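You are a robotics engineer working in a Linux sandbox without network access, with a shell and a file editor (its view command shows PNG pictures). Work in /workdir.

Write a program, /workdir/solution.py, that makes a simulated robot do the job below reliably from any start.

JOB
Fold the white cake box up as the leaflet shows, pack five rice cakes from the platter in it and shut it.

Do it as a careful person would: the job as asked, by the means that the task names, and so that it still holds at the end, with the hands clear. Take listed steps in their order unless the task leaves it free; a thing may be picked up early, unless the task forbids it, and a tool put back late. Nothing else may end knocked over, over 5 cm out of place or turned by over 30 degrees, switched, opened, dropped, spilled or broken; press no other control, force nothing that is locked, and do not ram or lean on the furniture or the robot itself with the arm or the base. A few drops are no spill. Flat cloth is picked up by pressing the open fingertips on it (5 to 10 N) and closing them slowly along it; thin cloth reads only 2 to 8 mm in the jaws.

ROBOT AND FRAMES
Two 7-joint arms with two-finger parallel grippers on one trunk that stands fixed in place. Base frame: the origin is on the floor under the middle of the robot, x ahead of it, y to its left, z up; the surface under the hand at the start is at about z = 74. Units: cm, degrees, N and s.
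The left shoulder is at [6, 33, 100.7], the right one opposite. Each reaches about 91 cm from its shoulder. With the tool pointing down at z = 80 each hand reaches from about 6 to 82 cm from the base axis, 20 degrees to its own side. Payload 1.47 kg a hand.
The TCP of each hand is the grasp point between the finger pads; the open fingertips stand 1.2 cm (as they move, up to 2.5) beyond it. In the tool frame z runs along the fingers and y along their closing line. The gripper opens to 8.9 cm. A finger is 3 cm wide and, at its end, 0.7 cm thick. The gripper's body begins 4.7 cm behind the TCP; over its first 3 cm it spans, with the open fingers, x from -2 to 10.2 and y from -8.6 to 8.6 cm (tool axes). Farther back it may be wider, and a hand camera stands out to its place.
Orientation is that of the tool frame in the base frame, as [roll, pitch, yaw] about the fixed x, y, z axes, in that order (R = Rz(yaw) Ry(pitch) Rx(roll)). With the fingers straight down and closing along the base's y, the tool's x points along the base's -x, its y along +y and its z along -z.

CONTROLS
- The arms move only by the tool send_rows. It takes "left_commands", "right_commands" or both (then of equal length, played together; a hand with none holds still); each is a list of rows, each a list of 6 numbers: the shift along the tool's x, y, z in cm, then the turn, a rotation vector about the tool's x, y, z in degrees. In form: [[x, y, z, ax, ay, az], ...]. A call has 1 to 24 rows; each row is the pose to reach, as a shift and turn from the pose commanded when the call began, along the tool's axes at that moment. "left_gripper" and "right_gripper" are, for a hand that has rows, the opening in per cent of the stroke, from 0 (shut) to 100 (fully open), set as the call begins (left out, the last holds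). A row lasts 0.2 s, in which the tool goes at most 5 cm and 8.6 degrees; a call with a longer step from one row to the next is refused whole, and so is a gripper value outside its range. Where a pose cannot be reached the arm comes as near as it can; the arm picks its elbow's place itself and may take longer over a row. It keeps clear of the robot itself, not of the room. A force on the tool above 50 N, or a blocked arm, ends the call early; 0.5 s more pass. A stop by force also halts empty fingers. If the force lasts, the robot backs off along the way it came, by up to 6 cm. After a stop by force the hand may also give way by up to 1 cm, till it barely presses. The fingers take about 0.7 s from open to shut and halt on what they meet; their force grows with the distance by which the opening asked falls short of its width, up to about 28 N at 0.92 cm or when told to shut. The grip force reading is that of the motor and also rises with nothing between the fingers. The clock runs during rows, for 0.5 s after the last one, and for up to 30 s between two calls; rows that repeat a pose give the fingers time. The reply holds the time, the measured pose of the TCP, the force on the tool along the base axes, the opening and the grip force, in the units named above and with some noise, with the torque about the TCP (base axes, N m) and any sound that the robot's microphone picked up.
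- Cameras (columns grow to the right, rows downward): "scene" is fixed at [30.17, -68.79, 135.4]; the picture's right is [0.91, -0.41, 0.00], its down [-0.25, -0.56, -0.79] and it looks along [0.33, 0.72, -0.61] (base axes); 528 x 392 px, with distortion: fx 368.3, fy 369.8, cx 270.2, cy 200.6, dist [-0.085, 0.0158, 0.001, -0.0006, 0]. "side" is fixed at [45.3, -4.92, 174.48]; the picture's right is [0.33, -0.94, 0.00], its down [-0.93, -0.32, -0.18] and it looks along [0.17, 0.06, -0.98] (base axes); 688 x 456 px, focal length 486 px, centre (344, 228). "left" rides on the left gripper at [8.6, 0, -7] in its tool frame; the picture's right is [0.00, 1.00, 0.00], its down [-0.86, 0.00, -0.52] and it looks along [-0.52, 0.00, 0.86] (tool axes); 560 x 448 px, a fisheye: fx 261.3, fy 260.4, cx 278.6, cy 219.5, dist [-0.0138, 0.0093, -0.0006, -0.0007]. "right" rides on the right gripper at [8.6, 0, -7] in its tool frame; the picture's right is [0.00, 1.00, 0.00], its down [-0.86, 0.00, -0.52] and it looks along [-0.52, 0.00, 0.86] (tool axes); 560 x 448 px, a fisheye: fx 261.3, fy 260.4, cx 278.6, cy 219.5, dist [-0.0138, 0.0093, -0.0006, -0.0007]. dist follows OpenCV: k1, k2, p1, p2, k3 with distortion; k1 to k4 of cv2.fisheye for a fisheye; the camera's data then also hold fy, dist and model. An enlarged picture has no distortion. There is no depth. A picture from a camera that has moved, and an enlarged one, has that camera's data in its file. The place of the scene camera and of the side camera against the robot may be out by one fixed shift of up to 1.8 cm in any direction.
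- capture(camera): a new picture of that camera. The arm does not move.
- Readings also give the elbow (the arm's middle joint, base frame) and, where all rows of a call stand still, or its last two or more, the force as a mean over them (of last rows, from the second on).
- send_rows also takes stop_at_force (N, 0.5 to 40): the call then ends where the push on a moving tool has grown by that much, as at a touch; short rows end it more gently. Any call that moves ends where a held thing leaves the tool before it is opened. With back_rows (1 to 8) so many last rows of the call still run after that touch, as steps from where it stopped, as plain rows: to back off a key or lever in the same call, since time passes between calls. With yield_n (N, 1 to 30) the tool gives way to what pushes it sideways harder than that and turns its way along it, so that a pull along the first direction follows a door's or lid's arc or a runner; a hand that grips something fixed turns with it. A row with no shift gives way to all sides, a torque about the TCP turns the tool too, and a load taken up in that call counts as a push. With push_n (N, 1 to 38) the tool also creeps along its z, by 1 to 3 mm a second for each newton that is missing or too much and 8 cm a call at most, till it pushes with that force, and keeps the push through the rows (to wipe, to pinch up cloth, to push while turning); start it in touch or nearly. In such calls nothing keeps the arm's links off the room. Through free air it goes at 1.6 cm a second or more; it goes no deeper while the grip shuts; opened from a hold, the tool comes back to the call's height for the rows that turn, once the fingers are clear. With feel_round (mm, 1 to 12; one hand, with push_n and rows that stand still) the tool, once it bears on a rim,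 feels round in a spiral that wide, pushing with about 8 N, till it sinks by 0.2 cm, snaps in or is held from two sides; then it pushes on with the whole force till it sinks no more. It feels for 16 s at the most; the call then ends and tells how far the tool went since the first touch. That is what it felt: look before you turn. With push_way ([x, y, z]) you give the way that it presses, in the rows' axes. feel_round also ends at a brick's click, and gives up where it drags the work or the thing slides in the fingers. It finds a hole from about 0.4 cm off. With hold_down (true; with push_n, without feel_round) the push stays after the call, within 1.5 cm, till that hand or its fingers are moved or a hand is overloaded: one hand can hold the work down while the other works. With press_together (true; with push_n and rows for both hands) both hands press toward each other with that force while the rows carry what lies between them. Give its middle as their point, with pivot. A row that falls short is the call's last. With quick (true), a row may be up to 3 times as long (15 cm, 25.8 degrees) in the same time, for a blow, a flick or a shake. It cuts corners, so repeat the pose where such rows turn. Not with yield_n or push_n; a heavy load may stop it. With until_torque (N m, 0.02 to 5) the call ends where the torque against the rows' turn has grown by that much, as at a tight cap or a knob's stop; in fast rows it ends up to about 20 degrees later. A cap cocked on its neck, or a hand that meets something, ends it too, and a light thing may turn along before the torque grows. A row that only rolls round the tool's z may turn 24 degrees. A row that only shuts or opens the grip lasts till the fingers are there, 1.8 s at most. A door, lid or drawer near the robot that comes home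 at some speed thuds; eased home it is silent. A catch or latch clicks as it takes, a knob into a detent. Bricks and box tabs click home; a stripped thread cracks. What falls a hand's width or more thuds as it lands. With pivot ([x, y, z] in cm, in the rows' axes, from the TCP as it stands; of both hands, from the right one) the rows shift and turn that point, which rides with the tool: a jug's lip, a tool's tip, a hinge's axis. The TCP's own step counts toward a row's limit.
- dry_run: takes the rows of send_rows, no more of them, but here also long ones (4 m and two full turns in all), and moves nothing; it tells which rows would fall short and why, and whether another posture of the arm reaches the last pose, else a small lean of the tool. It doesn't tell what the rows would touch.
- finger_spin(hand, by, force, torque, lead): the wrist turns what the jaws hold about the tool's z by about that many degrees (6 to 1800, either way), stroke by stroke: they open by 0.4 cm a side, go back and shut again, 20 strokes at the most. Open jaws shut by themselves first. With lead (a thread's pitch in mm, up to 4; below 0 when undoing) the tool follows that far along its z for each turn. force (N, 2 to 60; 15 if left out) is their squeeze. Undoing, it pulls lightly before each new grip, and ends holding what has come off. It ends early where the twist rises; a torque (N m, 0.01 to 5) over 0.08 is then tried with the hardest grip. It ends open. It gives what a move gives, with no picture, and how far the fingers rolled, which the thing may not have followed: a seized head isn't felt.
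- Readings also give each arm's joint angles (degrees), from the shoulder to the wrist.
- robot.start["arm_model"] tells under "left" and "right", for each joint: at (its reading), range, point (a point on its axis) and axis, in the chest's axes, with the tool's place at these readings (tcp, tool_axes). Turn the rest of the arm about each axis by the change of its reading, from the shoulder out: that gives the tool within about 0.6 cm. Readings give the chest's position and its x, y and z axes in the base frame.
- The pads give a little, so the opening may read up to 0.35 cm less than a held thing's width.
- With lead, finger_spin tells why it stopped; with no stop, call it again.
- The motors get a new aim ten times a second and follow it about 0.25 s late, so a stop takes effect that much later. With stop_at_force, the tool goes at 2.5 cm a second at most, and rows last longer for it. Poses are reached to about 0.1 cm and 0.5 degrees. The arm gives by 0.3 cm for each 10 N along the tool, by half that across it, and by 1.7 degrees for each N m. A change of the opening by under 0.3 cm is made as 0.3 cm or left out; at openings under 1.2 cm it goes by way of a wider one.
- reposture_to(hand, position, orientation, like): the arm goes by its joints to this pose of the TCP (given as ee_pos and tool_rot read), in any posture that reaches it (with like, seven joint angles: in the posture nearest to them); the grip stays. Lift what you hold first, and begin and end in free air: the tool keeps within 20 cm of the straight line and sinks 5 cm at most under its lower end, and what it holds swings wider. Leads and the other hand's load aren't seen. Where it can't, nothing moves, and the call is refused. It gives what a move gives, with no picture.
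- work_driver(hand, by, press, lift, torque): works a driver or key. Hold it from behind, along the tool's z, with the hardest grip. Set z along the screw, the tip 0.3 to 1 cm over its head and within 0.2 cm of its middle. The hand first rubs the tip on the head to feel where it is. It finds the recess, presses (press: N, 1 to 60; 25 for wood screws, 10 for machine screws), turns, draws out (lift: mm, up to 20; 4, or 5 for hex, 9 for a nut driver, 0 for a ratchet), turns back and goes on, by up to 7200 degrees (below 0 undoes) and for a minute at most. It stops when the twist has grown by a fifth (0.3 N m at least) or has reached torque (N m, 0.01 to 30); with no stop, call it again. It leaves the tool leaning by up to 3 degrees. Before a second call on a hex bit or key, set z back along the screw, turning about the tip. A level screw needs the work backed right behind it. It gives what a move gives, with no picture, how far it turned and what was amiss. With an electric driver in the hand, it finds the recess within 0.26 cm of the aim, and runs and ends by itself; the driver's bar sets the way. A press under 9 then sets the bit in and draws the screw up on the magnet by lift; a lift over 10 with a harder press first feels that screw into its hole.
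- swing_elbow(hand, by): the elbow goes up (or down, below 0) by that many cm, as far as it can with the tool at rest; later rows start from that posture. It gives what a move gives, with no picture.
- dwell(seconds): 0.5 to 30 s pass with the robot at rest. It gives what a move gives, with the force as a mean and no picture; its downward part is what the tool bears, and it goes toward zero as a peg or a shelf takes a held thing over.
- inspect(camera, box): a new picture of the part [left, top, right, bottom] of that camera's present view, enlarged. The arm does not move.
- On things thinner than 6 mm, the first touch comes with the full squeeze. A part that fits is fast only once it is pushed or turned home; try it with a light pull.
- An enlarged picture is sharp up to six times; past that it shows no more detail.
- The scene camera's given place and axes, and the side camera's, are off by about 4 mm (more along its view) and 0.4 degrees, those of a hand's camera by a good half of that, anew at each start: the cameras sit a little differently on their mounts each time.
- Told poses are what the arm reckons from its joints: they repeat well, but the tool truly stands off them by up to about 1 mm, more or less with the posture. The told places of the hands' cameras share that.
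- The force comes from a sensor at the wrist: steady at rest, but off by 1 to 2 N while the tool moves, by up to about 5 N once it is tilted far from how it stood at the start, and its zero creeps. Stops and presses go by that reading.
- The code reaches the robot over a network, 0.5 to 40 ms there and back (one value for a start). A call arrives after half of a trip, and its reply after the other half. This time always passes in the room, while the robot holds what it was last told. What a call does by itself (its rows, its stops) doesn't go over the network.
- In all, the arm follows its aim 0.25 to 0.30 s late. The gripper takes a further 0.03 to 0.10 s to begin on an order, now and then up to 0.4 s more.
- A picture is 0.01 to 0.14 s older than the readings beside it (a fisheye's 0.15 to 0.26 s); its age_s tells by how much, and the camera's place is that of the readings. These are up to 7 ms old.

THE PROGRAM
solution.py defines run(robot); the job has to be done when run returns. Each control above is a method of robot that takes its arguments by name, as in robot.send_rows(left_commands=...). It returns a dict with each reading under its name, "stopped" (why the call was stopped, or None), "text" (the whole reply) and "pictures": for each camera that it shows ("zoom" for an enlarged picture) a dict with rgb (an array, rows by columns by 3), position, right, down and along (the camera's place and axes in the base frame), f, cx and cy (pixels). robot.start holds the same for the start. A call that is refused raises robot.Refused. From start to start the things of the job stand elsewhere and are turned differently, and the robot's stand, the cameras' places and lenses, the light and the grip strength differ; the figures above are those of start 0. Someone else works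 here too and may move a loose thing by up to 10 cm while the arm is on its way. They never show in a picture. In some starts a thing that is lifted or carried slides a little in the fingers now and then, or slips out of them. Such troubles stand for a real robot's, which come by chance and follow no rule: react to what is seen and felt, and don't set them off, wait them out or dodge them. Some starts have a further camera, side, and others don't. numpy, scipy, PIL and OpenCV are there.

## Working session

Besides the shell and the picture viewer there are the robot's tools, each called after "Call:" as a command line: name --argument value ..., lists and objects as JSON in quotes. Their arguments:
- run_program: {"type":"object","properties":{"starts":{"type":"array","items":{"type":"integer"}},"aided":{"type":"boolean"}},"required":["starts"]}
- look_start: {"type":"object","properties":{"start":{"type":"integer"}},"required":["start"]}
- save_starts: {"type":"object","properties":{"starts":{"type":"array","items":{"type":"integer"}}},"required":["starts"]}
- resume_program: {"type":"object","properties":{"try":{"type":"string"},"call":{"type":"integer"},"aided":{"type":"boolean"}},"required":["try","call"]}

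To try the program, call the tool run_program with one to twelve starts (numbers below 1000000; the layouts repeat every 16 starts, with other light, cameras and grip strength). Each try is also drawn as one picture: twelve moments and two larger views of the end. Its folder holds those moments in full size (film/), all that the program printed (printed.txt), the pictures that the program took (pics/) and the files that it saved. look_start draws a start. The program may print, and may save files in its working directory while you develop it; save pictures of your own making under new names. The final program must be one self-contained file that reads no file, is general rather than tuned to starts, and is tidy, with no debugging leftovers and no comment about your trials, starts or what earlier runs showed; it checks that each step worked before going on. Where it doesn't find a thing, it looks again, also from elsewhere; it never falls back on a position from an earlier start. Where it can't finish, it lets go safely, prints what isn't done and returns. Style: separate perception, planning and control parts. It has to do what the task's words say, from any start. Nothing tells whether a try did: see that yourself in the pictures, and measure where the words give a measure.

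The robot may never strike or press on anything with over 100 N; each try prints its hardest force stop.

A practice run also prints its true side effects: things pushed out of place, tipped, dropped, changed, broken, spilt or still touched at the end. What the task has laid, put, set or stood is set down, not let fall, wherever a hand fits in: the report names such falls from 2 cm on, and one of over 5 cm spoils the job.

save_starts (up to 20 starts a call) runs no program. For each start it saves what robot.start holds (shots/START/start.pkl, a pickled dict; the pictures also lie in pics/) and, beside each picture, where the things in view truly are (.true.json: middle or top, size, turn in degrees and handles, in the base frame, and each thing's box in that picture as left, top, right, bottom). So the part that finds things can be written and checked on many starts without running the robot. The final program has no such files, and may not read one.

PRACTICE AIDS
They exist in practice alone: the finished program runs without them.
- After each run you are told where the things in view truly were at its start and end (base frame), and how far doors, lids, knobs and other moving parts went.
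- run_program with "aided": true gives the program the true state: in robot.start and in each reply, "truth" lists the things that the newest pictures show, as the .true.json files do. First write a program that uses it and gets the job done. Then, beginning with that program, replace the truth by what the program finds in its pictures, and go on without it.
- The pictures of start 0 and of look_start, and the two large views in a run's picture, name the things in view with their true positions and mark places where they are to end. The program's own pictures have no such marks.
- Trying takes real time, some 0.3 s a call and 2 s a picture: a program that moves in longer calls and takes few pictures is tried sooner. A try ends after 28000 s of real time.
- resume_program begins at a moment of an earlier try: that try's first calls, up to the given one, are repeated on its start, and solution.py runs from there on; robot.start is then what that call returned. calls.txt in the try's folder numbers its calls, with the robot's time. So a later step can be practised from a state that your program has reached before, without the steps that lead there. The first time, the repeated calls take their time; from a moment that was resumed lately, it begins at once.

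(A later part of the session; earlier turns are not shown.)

```bash
cd /workdir; cat dev/e15.py | cut -c1-250; for r in 038 039; do cut -c1-150 runs/$r*/printed.txt | head -34; done
```

```text
def run(robot):
    b=Bot(robot); b.A=dict(DONE,**{'lid flap':79,'left lid wing':79,'right lid wing':79}); b.pic('scene'); b.boxframe(); h='left'
    b.pic(h); cakes=[A(*c['centre']) for c in b.cakes]; pl=A(*b.T['platter']['centre'])
    spots=[(-4.6,3.6),(4.6,3.6),(-4.6,-2.8),(4.6,-2.8),(0,0.4)]
    st=lambda:(b.s['left_gripper_width'],b.s['left_grasp_force'])
    for i,(c,sp) in enumerate(zip(cakes,spots)):
        r=c-pl; az=np.degrees(np.arctan2(r[1],r[0]))+90; az=(az+120)%180-120; R=down(az)
        at=lambda z:(A(c[0],c[1],z+TIP(4.4)),R)
        travel(b,z=10,grip={h:6.5},left=at(80))
        if i==0: b.pic(h); b.pic(h,[180,180,380,340])
        b.go(step=1,left=[at(75.35)])
        for w in ((4.2,3.9,3.6),(4.1,3.8),(4.0,3.7),(3.85,),(3.75,))[i]:
            b.go(grip={h:w},left=[b.cmd[h]]*4); print(i,'ask',w,st())
        b.go(step=1,left=[at(82)]); b.pic(h); print('  up',st(),[(k['centre'],k['size']) for k in b.cakes if k['centre'][2]>77])
        if i==0: b.pic(h,[180,180,380,340])
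        P=lambda z:b.tip(A(*sp,z),cam(-X),4.4)
        travel(b,z=10,left=P(6)); s1=st(); b.go(step=.8,left=[P(.65)]); print('  down',s1,st(),b.F(h)); b.go(grip={h:5.0},left=[b.cmd[h]]*3); b.go(left=[P(7)])
    park(b,h); b.shot(c=(0,0,3),rad=15); print([k['centre'] for k in b.cakes],b.n)
[array([51.6, 15.8, 76.1]), array([47.1, 22.6, 76.1]), array([52.2, 28.9, 76.1]), array([59.8, 26.1, 76.1]), array([59.4, 18. , 76.1])] [54.  22.3 74.
0 ask 5 5.04 0.0
0 ask 4.6 4.64 0.1
0 ask 4.3 4.32 0.0
  up 4.32 0.1 [0.2 0.1 0.1] []
1 ask 4.7 4.72 0.3
1 ask 4.35 4.32 0.0
  up 4.32 0.0 [ 0.   0.1 -0.1] []
2 ask 4.7 4.72 0.0
2 ask 4.2 4.24 0.3
  up 4.24 0.1 [ 0.5  0.1 -0.2] [([52.2, 28.9, 82.7], [4.4, 4.4, 2.2])]
3 ask 4.7 4.72 0.2
3 ask 4.1 4.04 1.2
  up 4.04 1.5 [-0.1  0.5 -0.2] [([59.7, 25.9, 82.7], [4.4, 4.4, 2.2])]
4 ask 4.7 4.72 0.1
4 ask 4.0 4.0 1.8
  up 4.0 1.0 [ 0.   0.3 -0.1] [([59.2, 18.1, 82.7], [4.4, 4.4, 2.2])]
[[51.7, 15.8, 76.1], [51.5, -0.1, 75.4], [42.3, -0.2, 75.4], [46.7, -3.1, 75.4], [46.9, 22.6, 76.1]] 61
0 ask 4.2 (4.24, 0.2)
  !8 stopped in row 4 (left hand): the held thing left the tool; the commanded pose is now the measured one
0 ask 3.9 (3.93, 2.0)
  !10 stopped in row 4 (left hand): the held thing left the tool; the commanded pose is now the measured one
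0 ask 3.6 (3.64, 2.7)
  up (3.64, 3.2) [([51.5, 15.8, 82.7], [4.4, 4.4, 2.2])]
  down (3.64, 2.7) (3.64, 2.9) [ 0.5 -0.1  0.6]
1 ask 4.1 (4.12, 0.6)
  !23 stopped in row 4 (left hand): the held thing left the tool; the commanded pose is now the measured one
1 ask 3.8 (3.87, 2.0)
  up (3.83, 1.1) [([47.0, 22.6, 82.7], [4.4, 4.4, 2.2])]
  down (3.83, 1.8) (3.83, 1.9) [-0.4  0.4  1.2]
  !34 stopped in row 4 (left hand): the held thing left the tool; the commanded pose is now the measured one
2 ask 4.0 (4.08, 0.8)
2 ask 3.7 (3.68, 3.8)
  up (3.68, 3.9) [([52.1, 29.0, 82.7], [4.4, 4.4, 2.2])]
  down (3.68, 4.3) (3.68, 4.0) [0.5 0.2 0.1]
  !46 stopped in row 4 (left hand): the held thing left the tool; the commanded pose is now the measured one
3 ask 3.85 (4.12, 0.6)
  up (3.8, 0.0) []
  down (3.8, 0.1) (3.8, 0.0) [0.8 0.3 0.5]
4 ask 3.75 (3.72, 3.2)
  up (3.72, 3.1) [([59.3, 18.1, 82.6], [4.4, 4.4, 2.2])]
  down (3.72, 3.8) (3.72, 3.6) [1.1 0.1 1.6]
[[51.4, -6.7, 75.4], [42.2, -6.7, 75.4], [51.4, -0.3, 75.4], [46.8, -3.5, 75.4], [59.7, 27.4, 76.1]] 67
```

```bash
cd /workdir; grep -E "lift_edge|SETBACK the edge" runs/055_start7/log.txt | cut -c1-140 | sed 's/lift_edge<//' ; grep -E "fold .* clear" runs/055_start*/log.txt | cut -d: -f2 | cut -c1-100; python3 - <<'E'
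import json,glob
S=set()
for f in glob.glob('/workdir/shots/*/pics/*.true.json'):
    for t in json.load(open(f))['things']:
        if t['name'] in('rice cake','platter'): S.add((t['name'],tuple(t['size'])))
print(S)
E
```

```text
[23]     fold_by_edge r p[11.36  0.05  2.29] F[-0.1  0.   0. ] w6.01/0.0  
[24]     fold_by_edge r p[11.4   0.11  2.14] F[-0.2 -0.1  0.1] w6.01/0.0  
[25]     fold_by_edge r p[11.41  0.07  2.12] F[-0.3  0.1  0.4] w6.01/0.0  
[26]     fold_by_edge r p[11.39  0.08  2.1 ] F[ 0.6 -0.   3.3] w6.04/1.1  
[27]     fold_by_edge r p[10.09 -0.01  1.99] F[10.4  0.9  6.9] w6.24/7.2  
[28]     fold_by_edge r p[9.85 0.   1.96] F[14.3  1.7  9.3] w6.32/8.7  
[29]     fold_by_edge r p[8.16 0.06 5.64] F[ 7.3 -0.   1.8] w6.16/3.9 s+=48 
[66]     fold_by_edge r p[-11.4   -0.08   2.3 ] F[0.  0.  0.1] w6.01/0.0  
[67]     fold_by_edge r p[-11.37  -0.1    2.26] F[-0.2 -0.1  0.2] w6.01/0.2  
[68]     fold_by_edge r p[-11.41  -0.06   2.11] F[-0.2 -0.1  0.1] w6.01/0.1  
[69]     fold_by_edge r p[-11.45  -0.07   2.1 ] F[0.7 0.2 1.7] w6.01/0.1  
[70]     fold_by_edge r p[-11.49  -0.06   2.05] F[0.1 0.4 2.9] w6.01/0.0  
[71]     fold_by_edge r p[-10.46   0.06   2.27] F[-15.4  -1.7   0. ] w6.28/7.5 s-=4 
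[72]     fold_by_edge r p[-8.12 -0.01  5.82] F[-0.1  0.1  0. ] w6.01/0.1 s-=17 
[72] SETBACK the edge slipped off the finger 
[210]     roll_front l p[  0.06 -16.27   2.29] F[-0.3 -0.4  0. ] w6.04/0.1  
[211]     roll_front l p[  0.05 -16.24   2.2 ] F[-0.3 -0.4 -0.1] w6.04/0.0  
[212]     roll_front l p[  0.07 -16.19   2.14] F[ 2.1 -0.9  4.4] w6.04/0.6  
[213]     roll_front l p[ -0.06 -15.4    2.03] F[  2.4 -13.2   4.7] w6.28/8.0  
[214]     roll_front l p[ -0.03 -15.25   3.49] F[  0.4 -12.4   1.4] w6.24/6.4 front=4 top=6 inner=6 
[216]     roll_front l p[  0.03 -16.25   2.24] F[-0.1 -0.4  0.1] w6.04/0.0  
[217]     roll_front l p[  0.02 -16.2    2.12] F[-0.5 -0.2  1. ] w6.04/0.6  
[218]     roll_front l p[  0.02 -16.2    2.11] F[-0.1 -0.1  2.9] w6.04/0.8  
[219]     roll_front l p[ -0.06 -15.37   2.04] F[  1.9 -12.4   3.7] w6.28/6.7  
[220]     roll_front l p[ -0.05 -14.03   6.54] F[-0.9 -7.5  1.7] w6.16/3.5 front=14 top=14 inner=13 
[279]     fold_by_edge l p[10.09 22.04  2.28] F[-0.  -0.3  0.2] w6.01/0.0  
[280]     fold_by_edge l p[10.16 22.02  2.19] F[-0.1 -0.1  0.1] w6.01/0.0  
[281]     fold_by_edge l p[10.1  22.05  2.14] F[ 0.9 -1.6  3.7] w6.04/0.9  
[282]     fold_by_edge l p[ 8.88 22.15  2.08] F[10.5 -2.3  6.1] w6.24/6.4  
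[283]     fold_by_edge l p[ 8.68 22.23  2.04] F[12.8 -3.7  7.1] w6.28/7.9  
[284]     fold_by_edge l p[ 7.34 22.14  4.97] F[ 7.7 -1.7  2. ] w6.16/4.4 w+=46 
[306]     fold_by_edge r p[-9.99 22.01  2.31] F[-0.3 -0.2  0.4] w6.01/0.0  
[307]     fold_by_edge r p[-10.05  21.98   2.25] F[-0.3  0.   0.4] w6.01/0.0  
[308]     fold_by_edge r p[-10.04  21.96   2.18] F[-0.5  0.2  0.5] w6.01/0.2  
[309]     fold_by_edge r p[-10.07  21.98   2.09] F[-0.7 -1.1  2.6] w6.04/0.5  
[310]     fold_by_edge r p[-9.15 22.1   2.4 ] F[-16.2   1.5   0.4] w6.32/8.0 w-=6 
[311]     fold_by_edge r p[-6.98 21.95  5.19] F[-0.2  0.1  0.2] w6.01/0.1 w-=20 
[311] SETBACK the edge slipped off the finger 
[349]     fold_by_edge r p[ 0.   29.97  2.33] F[-0.3 -0.2  0.6] w6.01/0.0  
[350]     fold_by_edge r p[ 0.01 29.94  2.26] F[-0.2 -0.1  0.5] w6.01/0.1  
[351]     fold_by_edge r p[-0.04 29.98  2.13] F[-0.3 -0.1  0.5] w6.01/0.0  
[352]     fold_by_edge r p[ 0.03 29.97  2.1 ] F[-0.2 -0.1  0.7] w6.01/0.1  
[353]     fold_by_edge r p[ 0.03 29.95  2.08] F[0.5 0.1 4.8] w6.04/0.7  
[354]     fold_by_edge r p[-0.04 28.88  1.96] F[-2.1 18.1  6.5] w6.4/10.8  
[355]     fold_by_edge r p[-0.02 27.24  5.3 ] F[-0.7  7.1  4.6] w6.2/4.1 flap=55 
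[35]   fold s-=84 clear 66 true s-=83
[73]   fold s+=81 clear 42 true s+=83
[91]   fold e+-=87 clear 14 true e+-=88
[111]   fold e--=87 clear 9 true e--=87
[131]   fold e++=90 clear 15 true e++=89
[151]   fold e-+=90 clear 12 true e-+=87
[197]   fold front=90 top=82 inner=98 clear 40 true front=90 top=81 inner=98
[38]   fold s+=81 clear 19 true s+=83
[76]   fold s-=15 clear 78 true s-=17
[96]   fold s-=84 clear 56 true s-=83
[115]   fold e+-=6 clear -3 true e+-=5
[119]   fold e+-=6 clear 12 true e+-=5
[137]   fold e+-=87 clear 11 true e+-=87
[157]   fold e--=87 clear 8 true e--=87
[162]   fold e--=87 clear 19 true e--=87
[180]   fold e++=90 clear 11 true e++=88
[198]   fold e-+=90 clear 12 true e-+=88
[248]   fold front=90 top=82 inner=98 clear 27 true front=90 top=81 inner=98
[293]   fold w+=90 clear 19 true w+=89
[315]   fold w-=21 clear 34 true w-=20
[334]   fold w-=90 clear 23 true w-=91
[364]   fold flap=63 clear 39 true flap=64
[391]   fold back=16 clear 134 true 
[410]   fold back=36 clear 92 true 
[555]   fold back=77 lid=31 clear 26 true back=80 lid=28
{('rice cake', (4.4, 4.4, 2.2)), ('platter', (23.0, 23.0, 1.0))}
```

```bash
cd /workdir; ls; ls src dev; wc -l src/*; cat src/00_geometry.py src/10_box.py
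```

```text
dev
pics
runs
sheet.py
shots
solution.py
src
start0
dev:
arm.py
box.py
build.py
cam.py
dbg.py
e1.py
e10.py
e11.py
e12.py
e13.py
e14.py
e15.py
e16.py
e17.py
e2.py
e3.py
e4.py
e5.py
e6.py
e7.py
e8.py
e9.py
grid.py
lib.py
mk
mont.py
ops.py
ops2.py
rect.py
show.py
sum.sh
t1.py
t2.py
t3.py
t4.py
top.py
truth.py
tv.py
x.py
x1.py

src:
00_geometry.py
10_box.py
15_arm.py
20_perception.py
30_planning.py
40_arms.py
50_job.py
   87 src/00_geometry.py
  153 src/10_box.py
   92 src/15_arm.py
  438 src/20_perception.py
  432 src/30_planning.py
  132 src/40_arms.py
  474 src/50_job.py
 1808 total
"""Fold a one-piece cake box, pack five rice cakes from the platter in it and shut it.

The file has five parts: geometry, the models of the box and the arms, perception,
planning and control.  Lengths are in cm, angles in degrees and forces in N.
"""
import itertools
import re
from functools import cached_property, partial
from typing import NamedTuple

import cv2
import numpy as np
from scipy import ndimage, signal
from scipy.optimize import least_squares
from scipy.spatial.distance import cdist
from scipy.spatial.transform import Rotation

# ======================================================================================
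# Geometry
# ======================================================================================

X, Y, Z = np.eye(3)


class Setback(Exception):
    """A move or a step did not go as planned."""


def vec(*values):
    return np.array(values, float)


def norm(v):
    return np.linalg.norm(v, axis=-1)


def unit(v):
    return v / norm(v)[..., None]


def cos(degrees):
    return np.cos(np.radians(degrees))


def sin(degrees):
    return np.sin(np.radians(degrees))


def bearing(v):
    return np.degrees(np.arctan2(v[1], v[0]))


def heading(degrees):
    return vec(cos(degrees), sin(degrees), 0)


def wrap(degrees):
    return (degrees + 180) % 360 - 180


def rotation(vector):
    """The matrix of a rotation vector given in degrees."""
    return cv2.Rodrigues(np.radians(vector).astype(float))[0]


def rotation_vector(matrix):
    return Rotation.from_matrix(matrix).as_rotvec(degrees=True)


def along_polygon(corners, step):
    """Points at most `step` apart round a closed polygon."""
    sides = zip(corners, np.roll(corners, -1, 0))
    return np.vstack([np.linspace(a, b, int(norm(b - a) / step) + 1, endpoint=False) for a, b in sides])


class Pose(NamedTuple):
    p: np.ndarray
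    R: np.ndarray

    def shifted(self, by):
        return Pose(self.p + by, self.R)

    def turned(self, about, vector):
        turn = rotation(vector)
        return Pose(about + turn @ (self.p - about), turn @ self.R)


# ======================================================================================
# Model of the box
#
# Box frame: origin on the table under the middle of the floor, x to the box's right,
# y towards the lid, z up.  Panel outlines are given for the flat blank.
# ======================================================================================

CARD = 0.3                # thickness of the card
SIDE_X = 8.65             # creases of the side walls
END_Y = 8.15              # creases of the front and the back wall
WALL = 4.82               # height of the walls, from crease to crease
WALL_TOP = 0.66           # strip between the front wall and the inner wall
INNER = 4.67              # height of the inner wall
WING_X = 8.25             # creases of the lid's wings
LID = 15.28               # length of the lid
TUCK = 3.9                # width of the wings and of the flap
EAR_Y = 7.85              # creases of the ears
EAR = {-1: 5.95, 1: 5.45}  # length of the front (-1) and the back (1) ears
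RIM_Z = WALL + CARD       # top of the finished tray
FRONT_Y = -END_Y + WALL_TOP / 2   # middle of the finished, double front wall
FLAP_Y = END_Y + WALL + LID

CAKES = 5
CAKE_WIDTH = 4.4
CAKE_HEIGHT = 2.2
PLATTER_RADIUS = 11.5
PLATTER_HEIGHT = 1.0
CAKE_PLACES = [(-4.3, 3.7), (4.3, 3.7), (-4.3, -2.7), (4.3, -2.7), (0.0, 0.5)]


class Panel(NamedTuple):
    parent: str           # the panel that it hangs on
    hinge: np.ndarray     # a point of its crease
    out: np.ndarray       # direction from the crease into the panel
    outline: np.ndarray


def build_panels():
    def panel(parent, hinge, out, outline):
        return Panel(parent, vec(*hinge, CARD / 2), out, np.array(outline, float))

    def mirrored(half):
        return half + [(-x, y) for x, y in reversed(half)]

    top, inner, edge = -END_Y - WALL, -END_Y - WALL - WALL_TOP, -END_Y - WALL - WALL_TOP - INNER
    back = END_Y + WALL
    panels = {
        "floor": panel(None, (0, 0), X, mirrored([(SIDE_X, -END_Y), (SIDE_X, END_Y)])),
        "front": panel("floor", (0, -END_Y), -Y, mirrored([(8.8, -END_Y), (8.8, top)])),
        "top": panel("front", (0, top), -Y, mirrored([(8.4, top), (8.4, inner)])),
        "inner": panel("top", (0, inner), -Y, mirrored([(8.35, inner), (8.1, edge)])),
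        "back": panel("floor", (0, END_Y), Y, mirrored([(SIDE_X, END_Y), (SIDE_X, back)])),
        "lid": panel("back", (0, back), Y, mirrored([(WING_X, back), (WING_X, FLAP_Y)])),
        "flap": panel("lid", (0, FLAP_Y), Y, mirrored([(7.7, FLAP_Y), (6.55, FLAP_Y + TUCK)])),
    }
    wing = [(8.25, 13.55), (9.0, 13.75), (9.8, 14.3), (10.6, 15.15), (11.4, 16.4),
            (12.15, 17.95), (12.15, 26.1), (8.25, 27.5)]
    tab = [(3.0, edge), (3.2, edge - 0.35), (6.3, edge - 0.35), (6.5, edge)]
    for s in (1, -1):
        panels["tab", s] = panel("inner", (s * 4.75, edge), -Y, np.multiply(tab, (s, 1)))
        side = [(SIDE_X, -EAR_Y), (13.45, -EAR_Y), (13.45, EAR_Y), (SIDE_X, EAR_Y)]
        panels["side", s] = panel("floor", (s * SIDE_X, 0), s * X, np.multiply(side, (s, 1)))
        panels["wing", s] = panel("lid", (s * WING_X, 22), s * X, np.multiply(wing, (s, 1)))
        for end in (1, -1):
            tip = EAR_Y + EAR[end]
            ear = [(8.95, EAR_Y), (8.95, tip), (12.2, tip), (13.25, tip - 2), (13.25, EAR_Y)]
            panels["ear", s, end] = panel(("side", s), (0, end * EAR_Y), end * Y, np.multiply(ear, (s, end)))
    return panels


PANELS = build_panels()
LOCKED_FRONT = {"front": 89.5, "top": 82, "inner": 98}
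SHUT_LID = {"back": 89, "lid": 91}


def fold_states(crease):
    """The states in which a crease, with those that bend along with it, may be found."""
    if crease == "front":
        curled = [{"front": a, "top": 1.5 * a, "inner": 3} for a in range(0, 50, 3)]
        return curled + [{"front": a, "top": a + 6, "inner": 35} for a in range(30, 76, 3)] + [LOCKED_FRONT]
    if crease == "back":
        return [{"back": a, "lid": 0} for a in range(0, 92, 2)]
    if crease == "lid":
        return [{"back": a, "lid": b} for a in range(89, 40, -6) for b in range(91, 0, -6)]
    return [{crease: a} for a in range(0, 115, 3)]


def lineage(name):
    """A panel and all that it hangs on, up to the floor."""
    return [name] + lineage(PANELS[name].parent) if name else []


class Box:
    """Where the box lies and how far each of its creases is folded."""

    def __init__(self, place, table, angles=()):
        self.place = np.array(place, float)      # x, y and yaw in the base frame
        self.table = table
        self.angles = {**dict.fromkeys(PANELS, 0.0), **dict(angles)}

    def at(self, place):
        return Box(place, self.table, self.angles)

    def folded(self, angles):
        return Box(self.place, self.table, {**self.angles, **angles})

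    @property
    def axes(self):
        return rotation(Z * self.place[2])

    @property
    def origin(self):
        return vec(*self.place[:2], self.table)

    def to_base(self, points):
        return self.origin + points @ self.axes.T

    def to_box(self, points):
        return (points - self.origin) @ self.axes

    def pose(self, pose):
        return Pose(self.to_base(pose.p), self.axes @ pose.R)

    @cached_property
    def frames(self):
        """For each panel, the pose that takes it from the flat blank to where it stands in the box frame."""
        frames = {None: Pose(np.zeros(3), np.eye(3))}
        for name, panel in PANELS.items():
            own = frames[None].turned(panel.hinge, np.cross(panel.out, Z) * self.angles[name])
            p, R = frames[panel.parent]
            frames[name] = Pose(p + R @ own.p, R @ own.R)
        return frames

    def corners(self, name):
        """A panel's outline in the box frame."""
        outline, (p, R) = PANELS[name].outline, self.frames[name]
        return p + np.column_stack([outline, np.full(len(outline), CARD / 2)]) @ R.T

    def edge_points(self, step=1.0):
        """Points along the edges of all panels, in the box frame."""
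        return np.vstack([along_polygon(self.corners(name), step) for name in PANELS])

    def holds(self, point, clearance=0.0):
        """Whether a point lies over the floor, that far from the walls."""
        x, y, _ = self.to_box(point)
        return abs(x) < SIDE_X - clearance and -END_Y + clearance + WALL_TOP < y < END_Y

    def distance_to(self, other):
        """How far the floor's corners lie from those of another box."""
        corners = self.corners("floor")
        return norm(self.to_base(corners) - other.to_base(corners)).max()
```

```bash
cd /workdir; cat src/15_arm.py src/20_perception.py
```

```text
# ======================================================================================
# Model of the arms
# ======================================================================================

HANDS = ("left", "right")
OTHER = {"left": "right", "right": "left"}
SHOULDER = {"left": vec(6, 33, 100.7), "right": vec(6, -33, 100.7)}
UPPER_ARM, FOREARM, WRIST_OFFSET, HAND_LENGTH = 29.77, 35.12, 7.6, 24.7
STROKE = 8.9              # widest opening of the gripper
FINGER_WIDTH, FINGER_THICKNESS = 3.0, 0.62


def finger_reach(opening):
    """How far the fingertips stand beyond the TCP."""
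    return float(np.interp(opening, [0, 1.5, 3, 4.5, 6, 7.5, 8.9], [2.43, 2.52, 2.5, 2.37, 2.13, 1.77, 1.27]))


def pointing_down(camera, lean=0.0, towards=X):
    """Tool axes: fingers down, the camera on the given side, the wrist leaning some way."""
    upright = np.column_stack([camera, np.cross(-Z, camera), -Z])
    return rotation(np.cross(Z, towards) * lean) @ upright


def tips_at(point, R, opening=0.0):
    """The pose that puts the middle between the fingertips at a point."""
    return Pose(point - R[:, 2] * finger_reach(opening), R)


def pad_at(point, R, opening, side):
    """The pose that puts the end of the pad of the finger on the given side at a point."""
    return tips_at(point - R[:, 1] * np.sign(R[:, 1] @ side) * opening / 2, R, opening)


def lowest_at(point, R):
    """The pose that puts the lowest part of the shut fingertips at a point."""
    corner = vec(FINGER_WIDTH / 2, FINGER_THICKNESS, 0) * np.sign(np.round(R[2], 2))
    return tips_at(point + R @ corner, R)


def hand_spheres(opening):
    """Spheres (x, y, z, radius) that fill the gripper and its camera, in the tool frame."""
    tip, half = finger_reach(opening), opening / 2
    one_side = [(x, half + 0.31, tip - z, 0.6) for z in (0.6, 1.9, 3.3) for x in (-1, 1)]
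    one_side += [(0, half + 1, tip - 2.8, 1), (0, 2.6 + 0.44 * opening, tip - 4.6, 1.1),
                 (0, 4 + 0.38 * opening, tip - 6.4, 1.2), (0, 2.6, -7.4, 2.8), (0, 2, -10, 3.4),
                 (0, 1.8, -13, 3.7), (-4.2, 2.2, -10, 2.1)]
    return np.vstack([one_side, np.multiply(one_side, (1, -1, 1, 1)), [(8.8, 0, -7.9, 2.2), (5, 0, -11, 2)]])


class Postures:
    """How an arm stands, elbow up, at each of some tool poses."""

    def __init__(self, hand, poses, opening=0.0):
        p, R = np.array([pose.p for pose in poses]), np.array([pose.R for pose in poses])
        shoulder, fingers, camera = SHOULDER[hand], R[:, :, 2], R[:, :, 0]

        def dot(a, b):
            return np.sum(a * b, -1, keepdims=True)

        top = p - HAND_LENGTH * fingers
        forearm = unit(top - shoulder)
        for _ in range(4):
            outward = unit(forearm - fingers * dot(forearm, fingers))
            wrist = top - WRIST_OFFSET * outward
            stretch = norm(wrist - shoulder)[:, None]
            line = (wrist - shoulder) / stretch
            up = unit(Z - line * line[:, 2:])
            span = np.minimum(stretch, UPPER_ARM + FOREARM - 0.1)
            foot = (span ** 2 + UPPER_ARM ** 2 - FOREARM ** 2) / (2 * span)
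            self.elbow = shoulder + line * foot + up * np.sqrt(np.maximum(UPPER_ARM ** 2 - foot ** 2, 0))
            chord = unit(wrist - self.elbow)
            forearm = 0.975 * chord - 0.221 * np.cross(np.cross(line, up), chord)
        self.roll = np.degrees(np.arctan2(-dot(np.cross(outward, camera), fingers), dot(outward, camera)))[:, 0]
        self.stretch = stretch[:, 0]
        self.ease = np.minimum((64.5 - self.stretch) * 0.7, (170 - abs(self.roll)) / 8)

        def limb(a, b, count, radius):
            centres = np.linspace(a, b, count, axis=1)
            return np.concatenate([centres, np.full((len(p), count, 1), radius)], -1)

        gripper = np.tile(hand_spheres(opening), (len(p), 1, 1))
        gripper[..., :3] = p[:, None] + gripper[..., :3] @ R.transpose(0, 2, 1)
        self.spheres = np.concatenate([gripper, limb(top, p - 15 * fingers, 4, 4.5), limb(wrist, top, 3, 5),
                                       limb(wrist - 34.25 * forearm, wrist, 10, 5)], 1)

    def gap_to(self, spheres):
        """For each pose, the least gap between the arm and some other spheres."""
        own, others = self.spheres.reshape(-1, 4), spheres.reshape(-1, 4)
        gaps = (cdist(own[:, :3], others[:, :3]) - others[:, 3]).min(1) - own[:, 3]
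        return gaps.reshape(len(self.spheres), -1).min(1)


# ======================================================================================
# Perception
#
# The card is told from the table by its tint, which shadows and sun leave nearly alone.
# ======================================================================================

NOMINAL_TABLE = 74.0
WOOD_TINT = 0.19          # by how much the table is warmer than the card
CELL = 0.5                # of the maps of the table
MAP_X, MAP_Y = np.arange(0, 110, CELL), np.arange(-75, 60, CELL)


def map_points(height):
    x, y = np.meshgrid(MAP_X, MAP_Y, indexing="ij")
    return np.dstack([x, y, np.full(x.shape, height)])


def map_index(points):
    return (points[..., :2] - (MAP_X[0], MAP_Y[0])) / CELL


def fill(mask, polygon, value=1):
    cv2.fillPoly(mask, [np.round(np.clip(polygon, -2000, 2000) * 16).astype(np.int32)], value, shift=4)


def grow(mask, radius):
    size = 2 * int(round(radius)) + 1
    return cv2.dilate(mask.astype(np.uint8), cv2.getStructuringElement(cv2.MORPH_ELLIPSE, (size, size))) > 0


class View:
    """The picture of a hand's fisheye camera, with what the robot hides masked out."""

    def __init__(self, hand, picture, robot_spheres, mount):
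        self.hand = hand
        self.mount = mount    # how the camera truly sits: shift and turn in its own axes
        self.centre = np.array(picture["position"], float)
        self.axes = np.array([picture[key] for key in ("right", "down", "along")], float)
        self.focal, self.middle = vec(picture["f"], picture["fy"]), vec(picture["cx"], picture["cy"])
        self.distortion = np.array(picture["dist"], float)
        self.rgb = cv2.GaussianBlur(picture["rgb"].astype(np.float32), (0, 0), 0.6)
        red, green, blue = cv2.split(self.rgb)
        self.clear = self.clear_part(robot_spheres)
        self.tint = (red - blue) / (red + blue + 10)
        wood = self.tint[(self.clear > 0) & (self.tint > 0.13) & (red > green)]
        self.tint -= (np.median(wood) if wood.size > 500 else 0.22) - WOOD_TINT
        self.purple = ((blue + red) / 2 - green) / (blue + green + 10) > 0.09
        self.purple &= (blue > 1.2 * green + 3) & (self.clear > 0)
        self.leaf = self.purple | ((green > 1.08 * red + 2) & (green > 1.08 * blue + 2))   # with its cakes
        self.black = self.rgb.max(-1) < 28

    def clear_part(self, spheres):
        rows, columns = np.indices(self.rgb.shape[:2])
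        inside = np.hypot(columns - self.middle[0], rows - self.middle[1]) < 1.06 * self.focal[0]
        inside &= rows < self.middle[1] + 0.58 * self.focal[1]
        hidden = (~inside).astype(np.uint8)
        for *centre, radius in spheres:
            sight = np.array(centre) - self.centre
            if norm(sight) > radius + 2.5 and unit(sight) @ self.axes[2] > -0.2:
                u = unit(np.cross(sight, (0.1, 0.2, 1)))
                turns = np.arange(0, 360, 30)[:, None]
                ring = cos(turns) * u + sin(turns) * np.cross(unit(sight), u)
                fill(hidden, self.project(centre + ring * (radius * 1.12 + 0.15)))
        return (1 - hidden).astype(np.float32)

    def project(self, points, mount=None):
        mount = self.mount if mount is None else mount
        seen = ((points - self.centre) @ self.axes.T - mount[:3]) @ rotation(mount[3:])
        across = norm(seen[..., :2]) + 1e-9
        angle = np.arctan2(across, seen[..., 2])
        bent = 1 + np.polyval([*self.distortion[::-1], 0], np.minimum(angle, 1.4) ** 2)
        return self.middle + self.focal * seen[..., :2] * (angle * bent / across)[..., None]

    def sample(self, image, pixels):
        at = np.atleast_2d(pixels[..., 0]).astype(np.float32), np.atleast_2d(pixels[..., 1]).astype(np.float32)
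        return cv2.remap(image.astype(np.float32), *at, cv2.INTER_LINEAR).reshape(pixels.shape[:-1])

    def from_above(self, image, height):
        """An image of this view laid on the map, and which cells of the map it shows."""
        points = map_points(height)
        pixels = self.project(points)
        steep = (self.centre[2] - height) > 0.4 * norm(points - self.centre)
        return self.sample(image, pixels), (self.sample(self.clear, pixels) > 0.99) & steep

    def shadow_map(self, box):
        """The cells of the map that the box covers or hides from this camera."""
        mask = np.zeros((len(MAP_X), len(MAP_Y)), np.uint8)
        for name in PANELS:
            rays = box.to_base(box.corners(name)) - self.centre
            cast = self.centre + rays * ((box.table - self.centre[2]) / np.minimum(rays[:, 2:], -2))
            fill(mask, map_index(cast)[:, ::-1])
        return mask > 0


TABLE, CUT, OUTSIDE, WHITE = range(4)   # what a ray can meet: cut edges are dark, outer faces vary
STEPS = np.arange(-36, 36.1, 0.5)       # pixels across an edge


def panel_planes(name):
    """The planes (normal, offset) that bound a flat panel, and the kind of surface of each."""
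    outline = PANELS[name].outline
    creases = [panel for key, panel in PANELS.items() if panel.parent and name in (key, panel.parent)]
    planes, kinds = [(*Z, CARD), (*-Z, 0)], [WHITE, OUTSIDE]
    for a, b in zip(outline, np.roll(outline, -1, 0)):
        normal = unit(vec(b[1] - a[1], a[0] - b[0]))
        normal *= np.sign(normal @ (a - outline.mean(0)))
        planes.append((*normal, 0, normal @ a))
        creased = any(abs(((a + b) / 2 - crease.hinge[:2]) @ crease.out[:2]) < 0.01 and len(crease.outline)
                      and norm(crease.hinge[:2] - (a + b) / 2) < 3 for crease in creases)
        kinds.append(OUTSIDE if creased else CUT)
    return np.array(planes), np.array(kinds)


def panel_samples(name):
    """Points along the edges of both faces of a flat panel, and the edges' directions."""
    outline, points, tangents = PANELS[name].outline, [], []
    for a, b in zip(outline, np.roll(outline, -1, 0)):
        along = np.linspace(a, b, int(norm(b - a) / 0.5) + 1)[1:-1]
        points += [(*point, z) for point in along for z in (0, CARD)]
        tangents += [(*unit(b - a), 0)] * 2 * len(along)
    return np.array(points), np.array(tangents)


PLANES = {name: panel_planes(name) for name in PANELS}
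SAMPLES = {name: panel_samples(name) for name in PANELS}


def cast_rays(box, eye, targets):
    """The kind, the normal and the distance of what an eye sees towards some points (box frame)."""
    rays = unit(targets - eye)
    kinds, normals = np.full(len(rays), TABLE), np.tile(Z, (len(rays), 1))
    depths = (eye[2] + 0.2) / np.maximum(-rays[:, 2], 0.01)
    for name, (planes, surfaces) in PLANES.items():
        p, R = box.frames[name]
        facing = planes[:, :3] @ R.T
        slopes = rays @ facing.T + 1e-12
        crossings = (planes[:, 3] - facing @ (eye - p)) / slopes
        entries = np.where(slopes < 0, crossings, -np.inf)
        entry, plane = entries.max(1), entries.argmax(1)
        hit = (entry > 0) & (entry < np.minimum(np.where(slopes > 0, crossings, np.inf).min(1), depths))
        kinds[hit], normals[hit], depths[hit] = surfaces[plane[hit]], facing[plane[hit]], entry[hit]
    kinds[(kinds == OUTSIDE) & (normals[:, 2] > 0.7)] = WHITE
    return kinds, normals, depths


class Edges:
    """The edges of some panels that a view should show, and the picture's steps near each of them."""

    def __init__(self, view, box, names=PANELS):
        self.view, eye = view, box.to_box(view.centre)
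        self.panel = np.concatenate([[list(PANELS).index(name)] * len(SAMPLES[name][0]) for name in names])
        self.flat, tangents = (np.vstack([SAMPLES[name][k] for name in names]) for k in (0, 1))
        points = self.points(box)
        distance = norm(points - eye)
        across = unit(np.cross(self.points(box, tangents) - points, points - eye) + 1e-9)
        across *= distance[:, None] / view.focal[0]
        (kind, normal, depth), (kind2, normal2, depth2) = (cast_rays(box, eye, points + s * across) for s in (1.2, -1.2))
        keep = (kind != kind2) | (np.sum(normal * normal2, 1) < 0.7) | (abs(depth - depth2) > 1.5)
        keep &= np.minimum(depth, depth2) > distance - 0.5
        keep &= view.sample(view.clear, view.project(box.to_base(points))) > 0.99
        polarity = np.where((np.minimum(kind, kind2) <= CUT) & (np.maximum(kind, kind2) == WHITE), np.sign(kind - kind2), 0)
        self.panel, self.flat, points, across, polarity = (a[keep] for a in (self.panel, self.flat, points, across, polarity))
        self.scale = view.focal[0] / distance[keep]
        self.pixels = view.project(box.to_base(points))
        self.normals = unit(view.project(box.to_base(points + across)) - self.pixels)
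        self.weights = np.where(polarity, 1.0, 0.5)
        self.strengths = self.find_steps(polarity) if keep.any() else np.zeros((0, len(STEPS)))

    def find_steps(self, polarity):
        """Across each edge, how clear a step there is at each distance."""
        view, profile = self.view, self.pixels[:, None] + STEPS[:, None] * self.normals[:, None]
        tint, blue = view.sample(view.tint, profile), np.log(view.sample(view.rgb[..., 2], profile) + 10)
        rise, warming = (ndimage.gaussian_filter1d(values, 1.2, axis=1, order=1) for values in (blue, tint))
        ahead, behind = (np.roll(ndimage.uniform_filter1d(tint, 5, axis=1), shift, 1) for shift in (-6, 6))
        white = np.clip(2.5 - 3.3 * np.where(polarity[:, None] > 0, ahead, behind) / WOOD_TINT, 0, 1)
        signed = np.maximum(polarity[:, None] * rise, -2 * polarity[:, None] * warming)
        steepness = np.where(polarity[:, None], signed, np.hypot(rise, 2 * warming))
        peaks = steepness >= ndimage.maximum_filter1d(steepness, 5, axis=1)
        peaks &= ndimage.minimum_filter1d(view.sample(view.clear, profile), 11, axis=1) > 0.99
        return peaks * np.clip((steepness - 0.012) / 0.04, 0, 1) * np.where(polarity[:, None], white, 1)

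    def points(self, box, offsets=0):
        p, R = (np.array([box.frames[name][k] for name in PANELS])[self.panel] for k in (0, 1))
        return p + np.einsum("nij,nj->ni", R, self.flat + offsets)

    def shifts(self, box, mount=None):
        """By how many pixels the edges move across themselves for another state of the box."""
        return np.sum((self.view.project(box.to_base(self.points(box)), mount) - self.pixels) * self.normals, 1)

    def closeness(self, shifts, reach):
        return np.maximum(1 - ((STEPS - shifts[:, None]) / (1 + reach * self.scale[:, None])) ** 2, 0)

    def match(self, reach):
        """For each edge, the shift to the likeliest step within a reach (cm), and its worth."""
        worth = self.strengths * self.closeness(np.zeros(len(self.scale)), reach)
        return STEPS[worth.argmax(1)], worth.max(1) * self.weights

    def support(self, shifts, reach):
        """How well the picture bears out the edges, for each row of shifts."""
        spread = np.zeros_like(self.strengths)
        for k in range(-16, 17):
            closeness = 1 - (k / 2 / (1 + reach * self.scale[:, None])) ** 2
            spread = np.maximum(spread, np.roll(self.strengths, k, 1) * closeness)
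        index = np.clip(np.round(2 * (shifts - STEPS[0])).astype(int), 0, len(STEPS) - 1)
        return spread[np.arange(len(spread)), index] @ self.weights


def best_change(found, box, change, trials, costs):
    """Of some small changes to the box, the one that the pictures bear out best."""
    score = -costs
    for edges in found:
        slopes = np.array([edges.shifts(change(step)) - edges.shifts(box) for step in np.eye(trials.shape[1])])
        score += edges.support(edges.shifts(box) + trials @ slopes, 0.25)
    return change(trials[np.argmax(score)])


def align_box(views, box, names, loose):
    """Search over grids, first for the box's place and then for the angles of its loose creases."""
    found = [Edges(view, box, names) for view in views]
    points = np.vstack([box.to_base(edges.points(box)) for edges in found] + [box.origin])
    lever = np.cross(Z, box.origin - points.mean(0)) * np.radians(1) + Z
    grid = np.array(list(itertools.product(*[np.arange(-1.5, 1.6, 0.25)] * 2, np.arange(-5, 5.1))))
    moves = grid * (1, 1, 0) + grid[:, 2:] * lever
    box = best_change(found, box, lambda move: box.at(box.place + move), moves, 0.5 * norm(grid * (1, 1, 0.3)))
    turns = np.arange(-12, 12.1)[:, None]
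    for name in loose:
        box = best_change(found, box, lambda turn: box.folded({name: box.angles[name] + turn[0]}), turns, 0.5 * norm(turns))
    return box


class Fit(NamedTuple):
    box: Box
    share: float          # of the expected edge points that the pictures bear out
    firmness: float       # how many of them hold the box in its least fixed direction

    @property
    def good(self):
        return self.share > 0.52 and self.firmness > 6


def fit_box(views, box, unsure=()):
    """Refine the box's place and, a little, the angles of the panels that stand."""
    names = [name for name in PANELS if not set(lineage(name)) & set(unsure)]
    loose = [name for name in names if box.angles[name] > 5 and "front" not in lineage(name)]
    box = align_box(views, box, names, loose)
    guess = np.concatenate([box.place, [box.angles[name] for name in loose]])
    stiffness = np.concatenate([[0.1] * 3, [0.08] * len(loose)])

    def unpack(values):
        return box.at(values[:3]).folded(dict(zip(loose, values[3:])))

    values = guess
    for reach in (0.4, 0.25):
        found = [Edges(view, unpack(values), names) for view in views]
        matches = [edges.match(reach) for edges in found]

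        def residuals(values):
            trial = unpack(values)
            return np.concatenate([(edges.shifts(trial) - shifts) / edges.scale * np.sqrt(worth)
                                   for edges, (shifts, worth) in zip(found, matches)] + [(values - guess) * stiffness])

        values = least_squares(residuals, values, loss="soft_l1", f_scale=reach / 3, max_nfev=6).x
    box = unpack(values)
    found = [Edges(view, box, names) for view in views]
    worth = np.concatenate([edges.match(0.15)[1] for edges in found])
    slopes = np.vstack([np.column_stack([edges.shifts(box.at(box.place + move)) / edges.scale
                                         for move in np.diag((1, 1, 5))]) for edges in found])
    firmness = np.linalg.eigvalsh(slopes.T * worth @ slopes)[0]
    return Fit(box, worth.sum() / (1 + sum(edges.weights.sum() for edges in found)), firmness)


def likeliest_fold(views, box, states):
    """Of some states of the creases, the one that the pictures show best, and how clearly."""
    names = [name for name in PANELS if set(lineage(name)) & set(states[0])]
    scores = []
    for state in states:
        found = [Edges(view, box.folded(state), names) for view in views]
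        scores.append(sum(np.sum(edges.match(0.2)[1] - 0.4 * edges.weights) for edges in found))
    return states[np.argmax(scores)], max(scores)


def calibrate(views, box):
    """From views of the flat blank, find the table's height and how the cameras truly sit."""
    def unpack(values):
        return Box(values[:3], values[3]), dict(zip(HANDS, values[4:].reshape(2, 6)))

    values = np.concatenate([box.place, [box.table], np.zeros(12)])
    for reach in (0.8, 0.5, 0.3):
        found = [Edges(view, box) for view in views]
        matches = [edges.match(reach) for edges in found]

        def residuals(values):
            trial, mounts = unpack(values)
            return np.concatenate([(edges.shifts(trial, mounts[edges.view.hand]) - shifts) / edges.scale * np.sqrt(worth)
                                   for edges, (shifts, worth) in zip(found, matches)]
                                  + [values[4:] * 0.2] * 8 + [[(values[3] - NOMINAL_TABLE) * 0.3]] * 8)

        values = least_squares(residuals, values, loss="soft_l1", f_scale=reach / 4).x
        box, mounts = unpack(values)
        for view in views:
            view.mount = mounts[view.hand]
    return box, mounts


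def search_box(views, box, yaws, radius):
    """The box's rough place: the best match of its silhouette within a radius and some yaws."""
    evidence = []
    for view in views:
        tint, shown = view.from_above(view.tint, box.table)
        coloured = view.from_above(view.leaf | view.black, box.table)[0]
        evidence.append(np.clip(1 - 2 * np.maximum(tint / WOOD_TINT, coloured), -1, 1) * shown)
    if not any(box.angles.values()):
        views, evidence = views[:1], [sum(evidence)]
    i, j = np.round(map_index(box.origin)).astype(int)
    half = int(40 / CELL)
    anchor = map_points(0)[i, j, :2]
    near = norm(map_points(0)[..., :2] - anchor) <= radius
    best_score, best = -np.inf, box
    for yaw in yaws:
        score = 0
        for view, card in zip(views, evidence):
            shape = np.pad(view.shadow_map(box.at([*anchor, yaw])), half)[i:i + 2 * half + 1, j:j + 2 * half + 1]
            rim = shape & grow(~shape, 4)
            template = 0.15 * shape + rim - 1.0 * (grow(shape, 4) & ~shape)
            score = score + signal.fftconvolve(card, template[::-1, ::-1], "same")
        a, b = np.unravel_index(np.argmax(np.where(near, score, -np.inf)), near.shape)
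        if score[a, b] > best_score:
            best_score, best = score[a, b], box.at([MAP_X[a], MAP_Y[b], yaw])
    return best


def settle_box(views, box, unsure):
    """Fit the box again and again, until it stays where it is."""
    for _ in range(3):
        fit = fit_box(views, box, unsure)
        if fit.box.distance_to(box) < 0.7:
            break
        box = box.at(fit.box.place)
    return fit


def track_box(views, box, unsure=()):
    """Look for the box where it was, then near there, then everywhere."""
    fits = [settle_box(views, box, unsure)]
    for turn, radius in ((48, 14), (180, 50)):
        if fits[-1].good and fits[-1].share > 0.6:
            break
        fits.append(settle_box(views, search_box(views, box, box.place[2] + np.arange(-turn, turn, 4), radius), unsure))
    return max(fits, key=lambda fit: (fit.good, fit.share))


def disc(radius, size):
    offsets = CELL * np.arange(-int(size / CELL), int(size / CELL) + 1)
    return np.clip((radius - np.hypot(*np.meshgrid(offsets, offsets))) / CELL + 0.5, 0, 1)


def platter_match(views, box):
    """For each cell of the map, how well the platter's leaf fits there."""
    evidence = 0
    for view in views:
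        leaf, shown = view.from_above(view.leaf, box.table + PLATTER_HEIGHT)
        evidence = evidence + (2 * leaf - 1) * (shown & ~grow(view.shadow_map(box), 2))
    size = PLATTER_RADIUS + 1
    return signal.fftconvolve(np.clip(evidence, -1, 1), 2 * disc(PLATTER_RADIUS - 1, size) - disc(size, size), "same")


class Site:
    """A map of the table: where it is free, and how high things stand on it."""

    def __init__(self, views, box):
        self.table = box.table
        match = platter_match(views, box)
        if match.max() < 300:
            raise Setback("the platter isn't seen")
        self.platter = map_points(box.table).reshape(-1, 3)[np.argmax(match)]
        wood = self.under_platter()
        for view in views:
            tint, shown = view.from_above(view.tint, box.table)
            wood = wood | (shown & (tint > 0.55 * WOOD_TINT)) | view.shadow_map(box)
        labels = ndimage.label(ndimage.binary_opening(wood, iterations=2))[0]
        wood = ndimage.binary_fill_holes(labels == 1 + np.argmax(np.bincount(labels.ravel())[1:]))
        before_table = ~np.maximum.accumulate(wood, 0) & wood.any(0)
        self.blocked = ~(ndimage.binary_closing(wood, iterations=3) | grow(before_table, 2))
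        self.support = CELL * ndimage.distance_transform_edt(~before_table)
        self.draw()

    def under_platter(self):
        return norm(map_points(self.table) - self.platter) < PLATTER_RADIUS

    def draw(self):
        distance, platter = ndimage.distance_transform_edt, self.under_platter()
        self.height = np.where(platter, PLATTER_HEIGHT + CAKE_HEIGHT, np.minimum(1.5 * CELL * distance(self.blocked), 35))
        self.room = CELL * (distance(~(self.blocked | platter)) - distance(self.blocked | platter))

    def track_platter(self, views, box):
        """Follow the platter if the views show it elsewhere; gives how far it has moved."""
        match, points = platter_match(views, box), map_points(self.table)
        match[norm(points - self.platter) > 15] = -np.inf
        if match.max() < 150 or match.max() < self.read(np.maximum(match, -1e4), self.platter[None])[0] + 100:
            return 0.0
        before, self.platter = self.platter, points.reshape(-1, 3)[np.argmax(match)]
        self.draw()
        return norm(self.platter - before)

    @staticmethod
    def read(layer, points):
        return ndimage.map_coordinates(layer, np.moveaxis(map_index(points), -1, 0), order=1, mode="nearest")

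    def headroom(self, postures, ignored=0.0):
        """For each pose, how far the arm stays above the things taller than `ignored`."""
        spheres = postures.spheres
        height = self.read(self.height, spheres)
        height[height < ignored + 0.05] = 0
        gaps = spheres[..., 2] - spheres[..., 3] - self.table - height
        return np.where((height > 0) | (spheres[..., 3] > 1), gaps, np.inf).min(1)


def find_cakes(view, box, site):
    """The cakes in a view, each as the middle of its underside."""
    middle = 0.55 * CAKE_HEIGHT
    level = box.table + PLATTER_HEIGHT + middle
    purple = ndimage.binary_fill_holes(ndimage.binary_closing(view.purple, iterations=2))
    share, shown = view.from_above(purple, level)
    template, points, cakes = disc(CAKE_WIDTH / 2, CAKE_WIDTH), map_points(level), []
    cover = signal.fftconvolve(share * shown, template / template.sum(), "same")
    while cover.max() > 0.45:
        point = points.reshape(-1, 3)[np.argmax(cover)]
        for _ in range(3):
            near = norm(points - point) < CAKE_WIDTH / 2 + 0.5
            point = np.average(points[near], 0, share[near] + 1e-6)
        cover[norm(points - points.reshape(-1, 3)[np.argmax(cover)]) < 0.8 * CAKE_WIDTH] = 0
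        on_platter = norm((point - site.platter)[:2]) < PLATTER_RADIUS
        base = box.table + (PLATTER_HEIGHT if on_platter else CARD if box.holds(point) else 0)
        ray = point - view.centre
        cake = view.centre + ray * (base + middle - view.centre[2]) / ray[2] - Z * middle
        if on_platter or (site.read(site.room, cake[None])[0] > -3 and site.read(site.support, cake[None])[0] > 0):
            cakes.append(cake)
    return cakes
```

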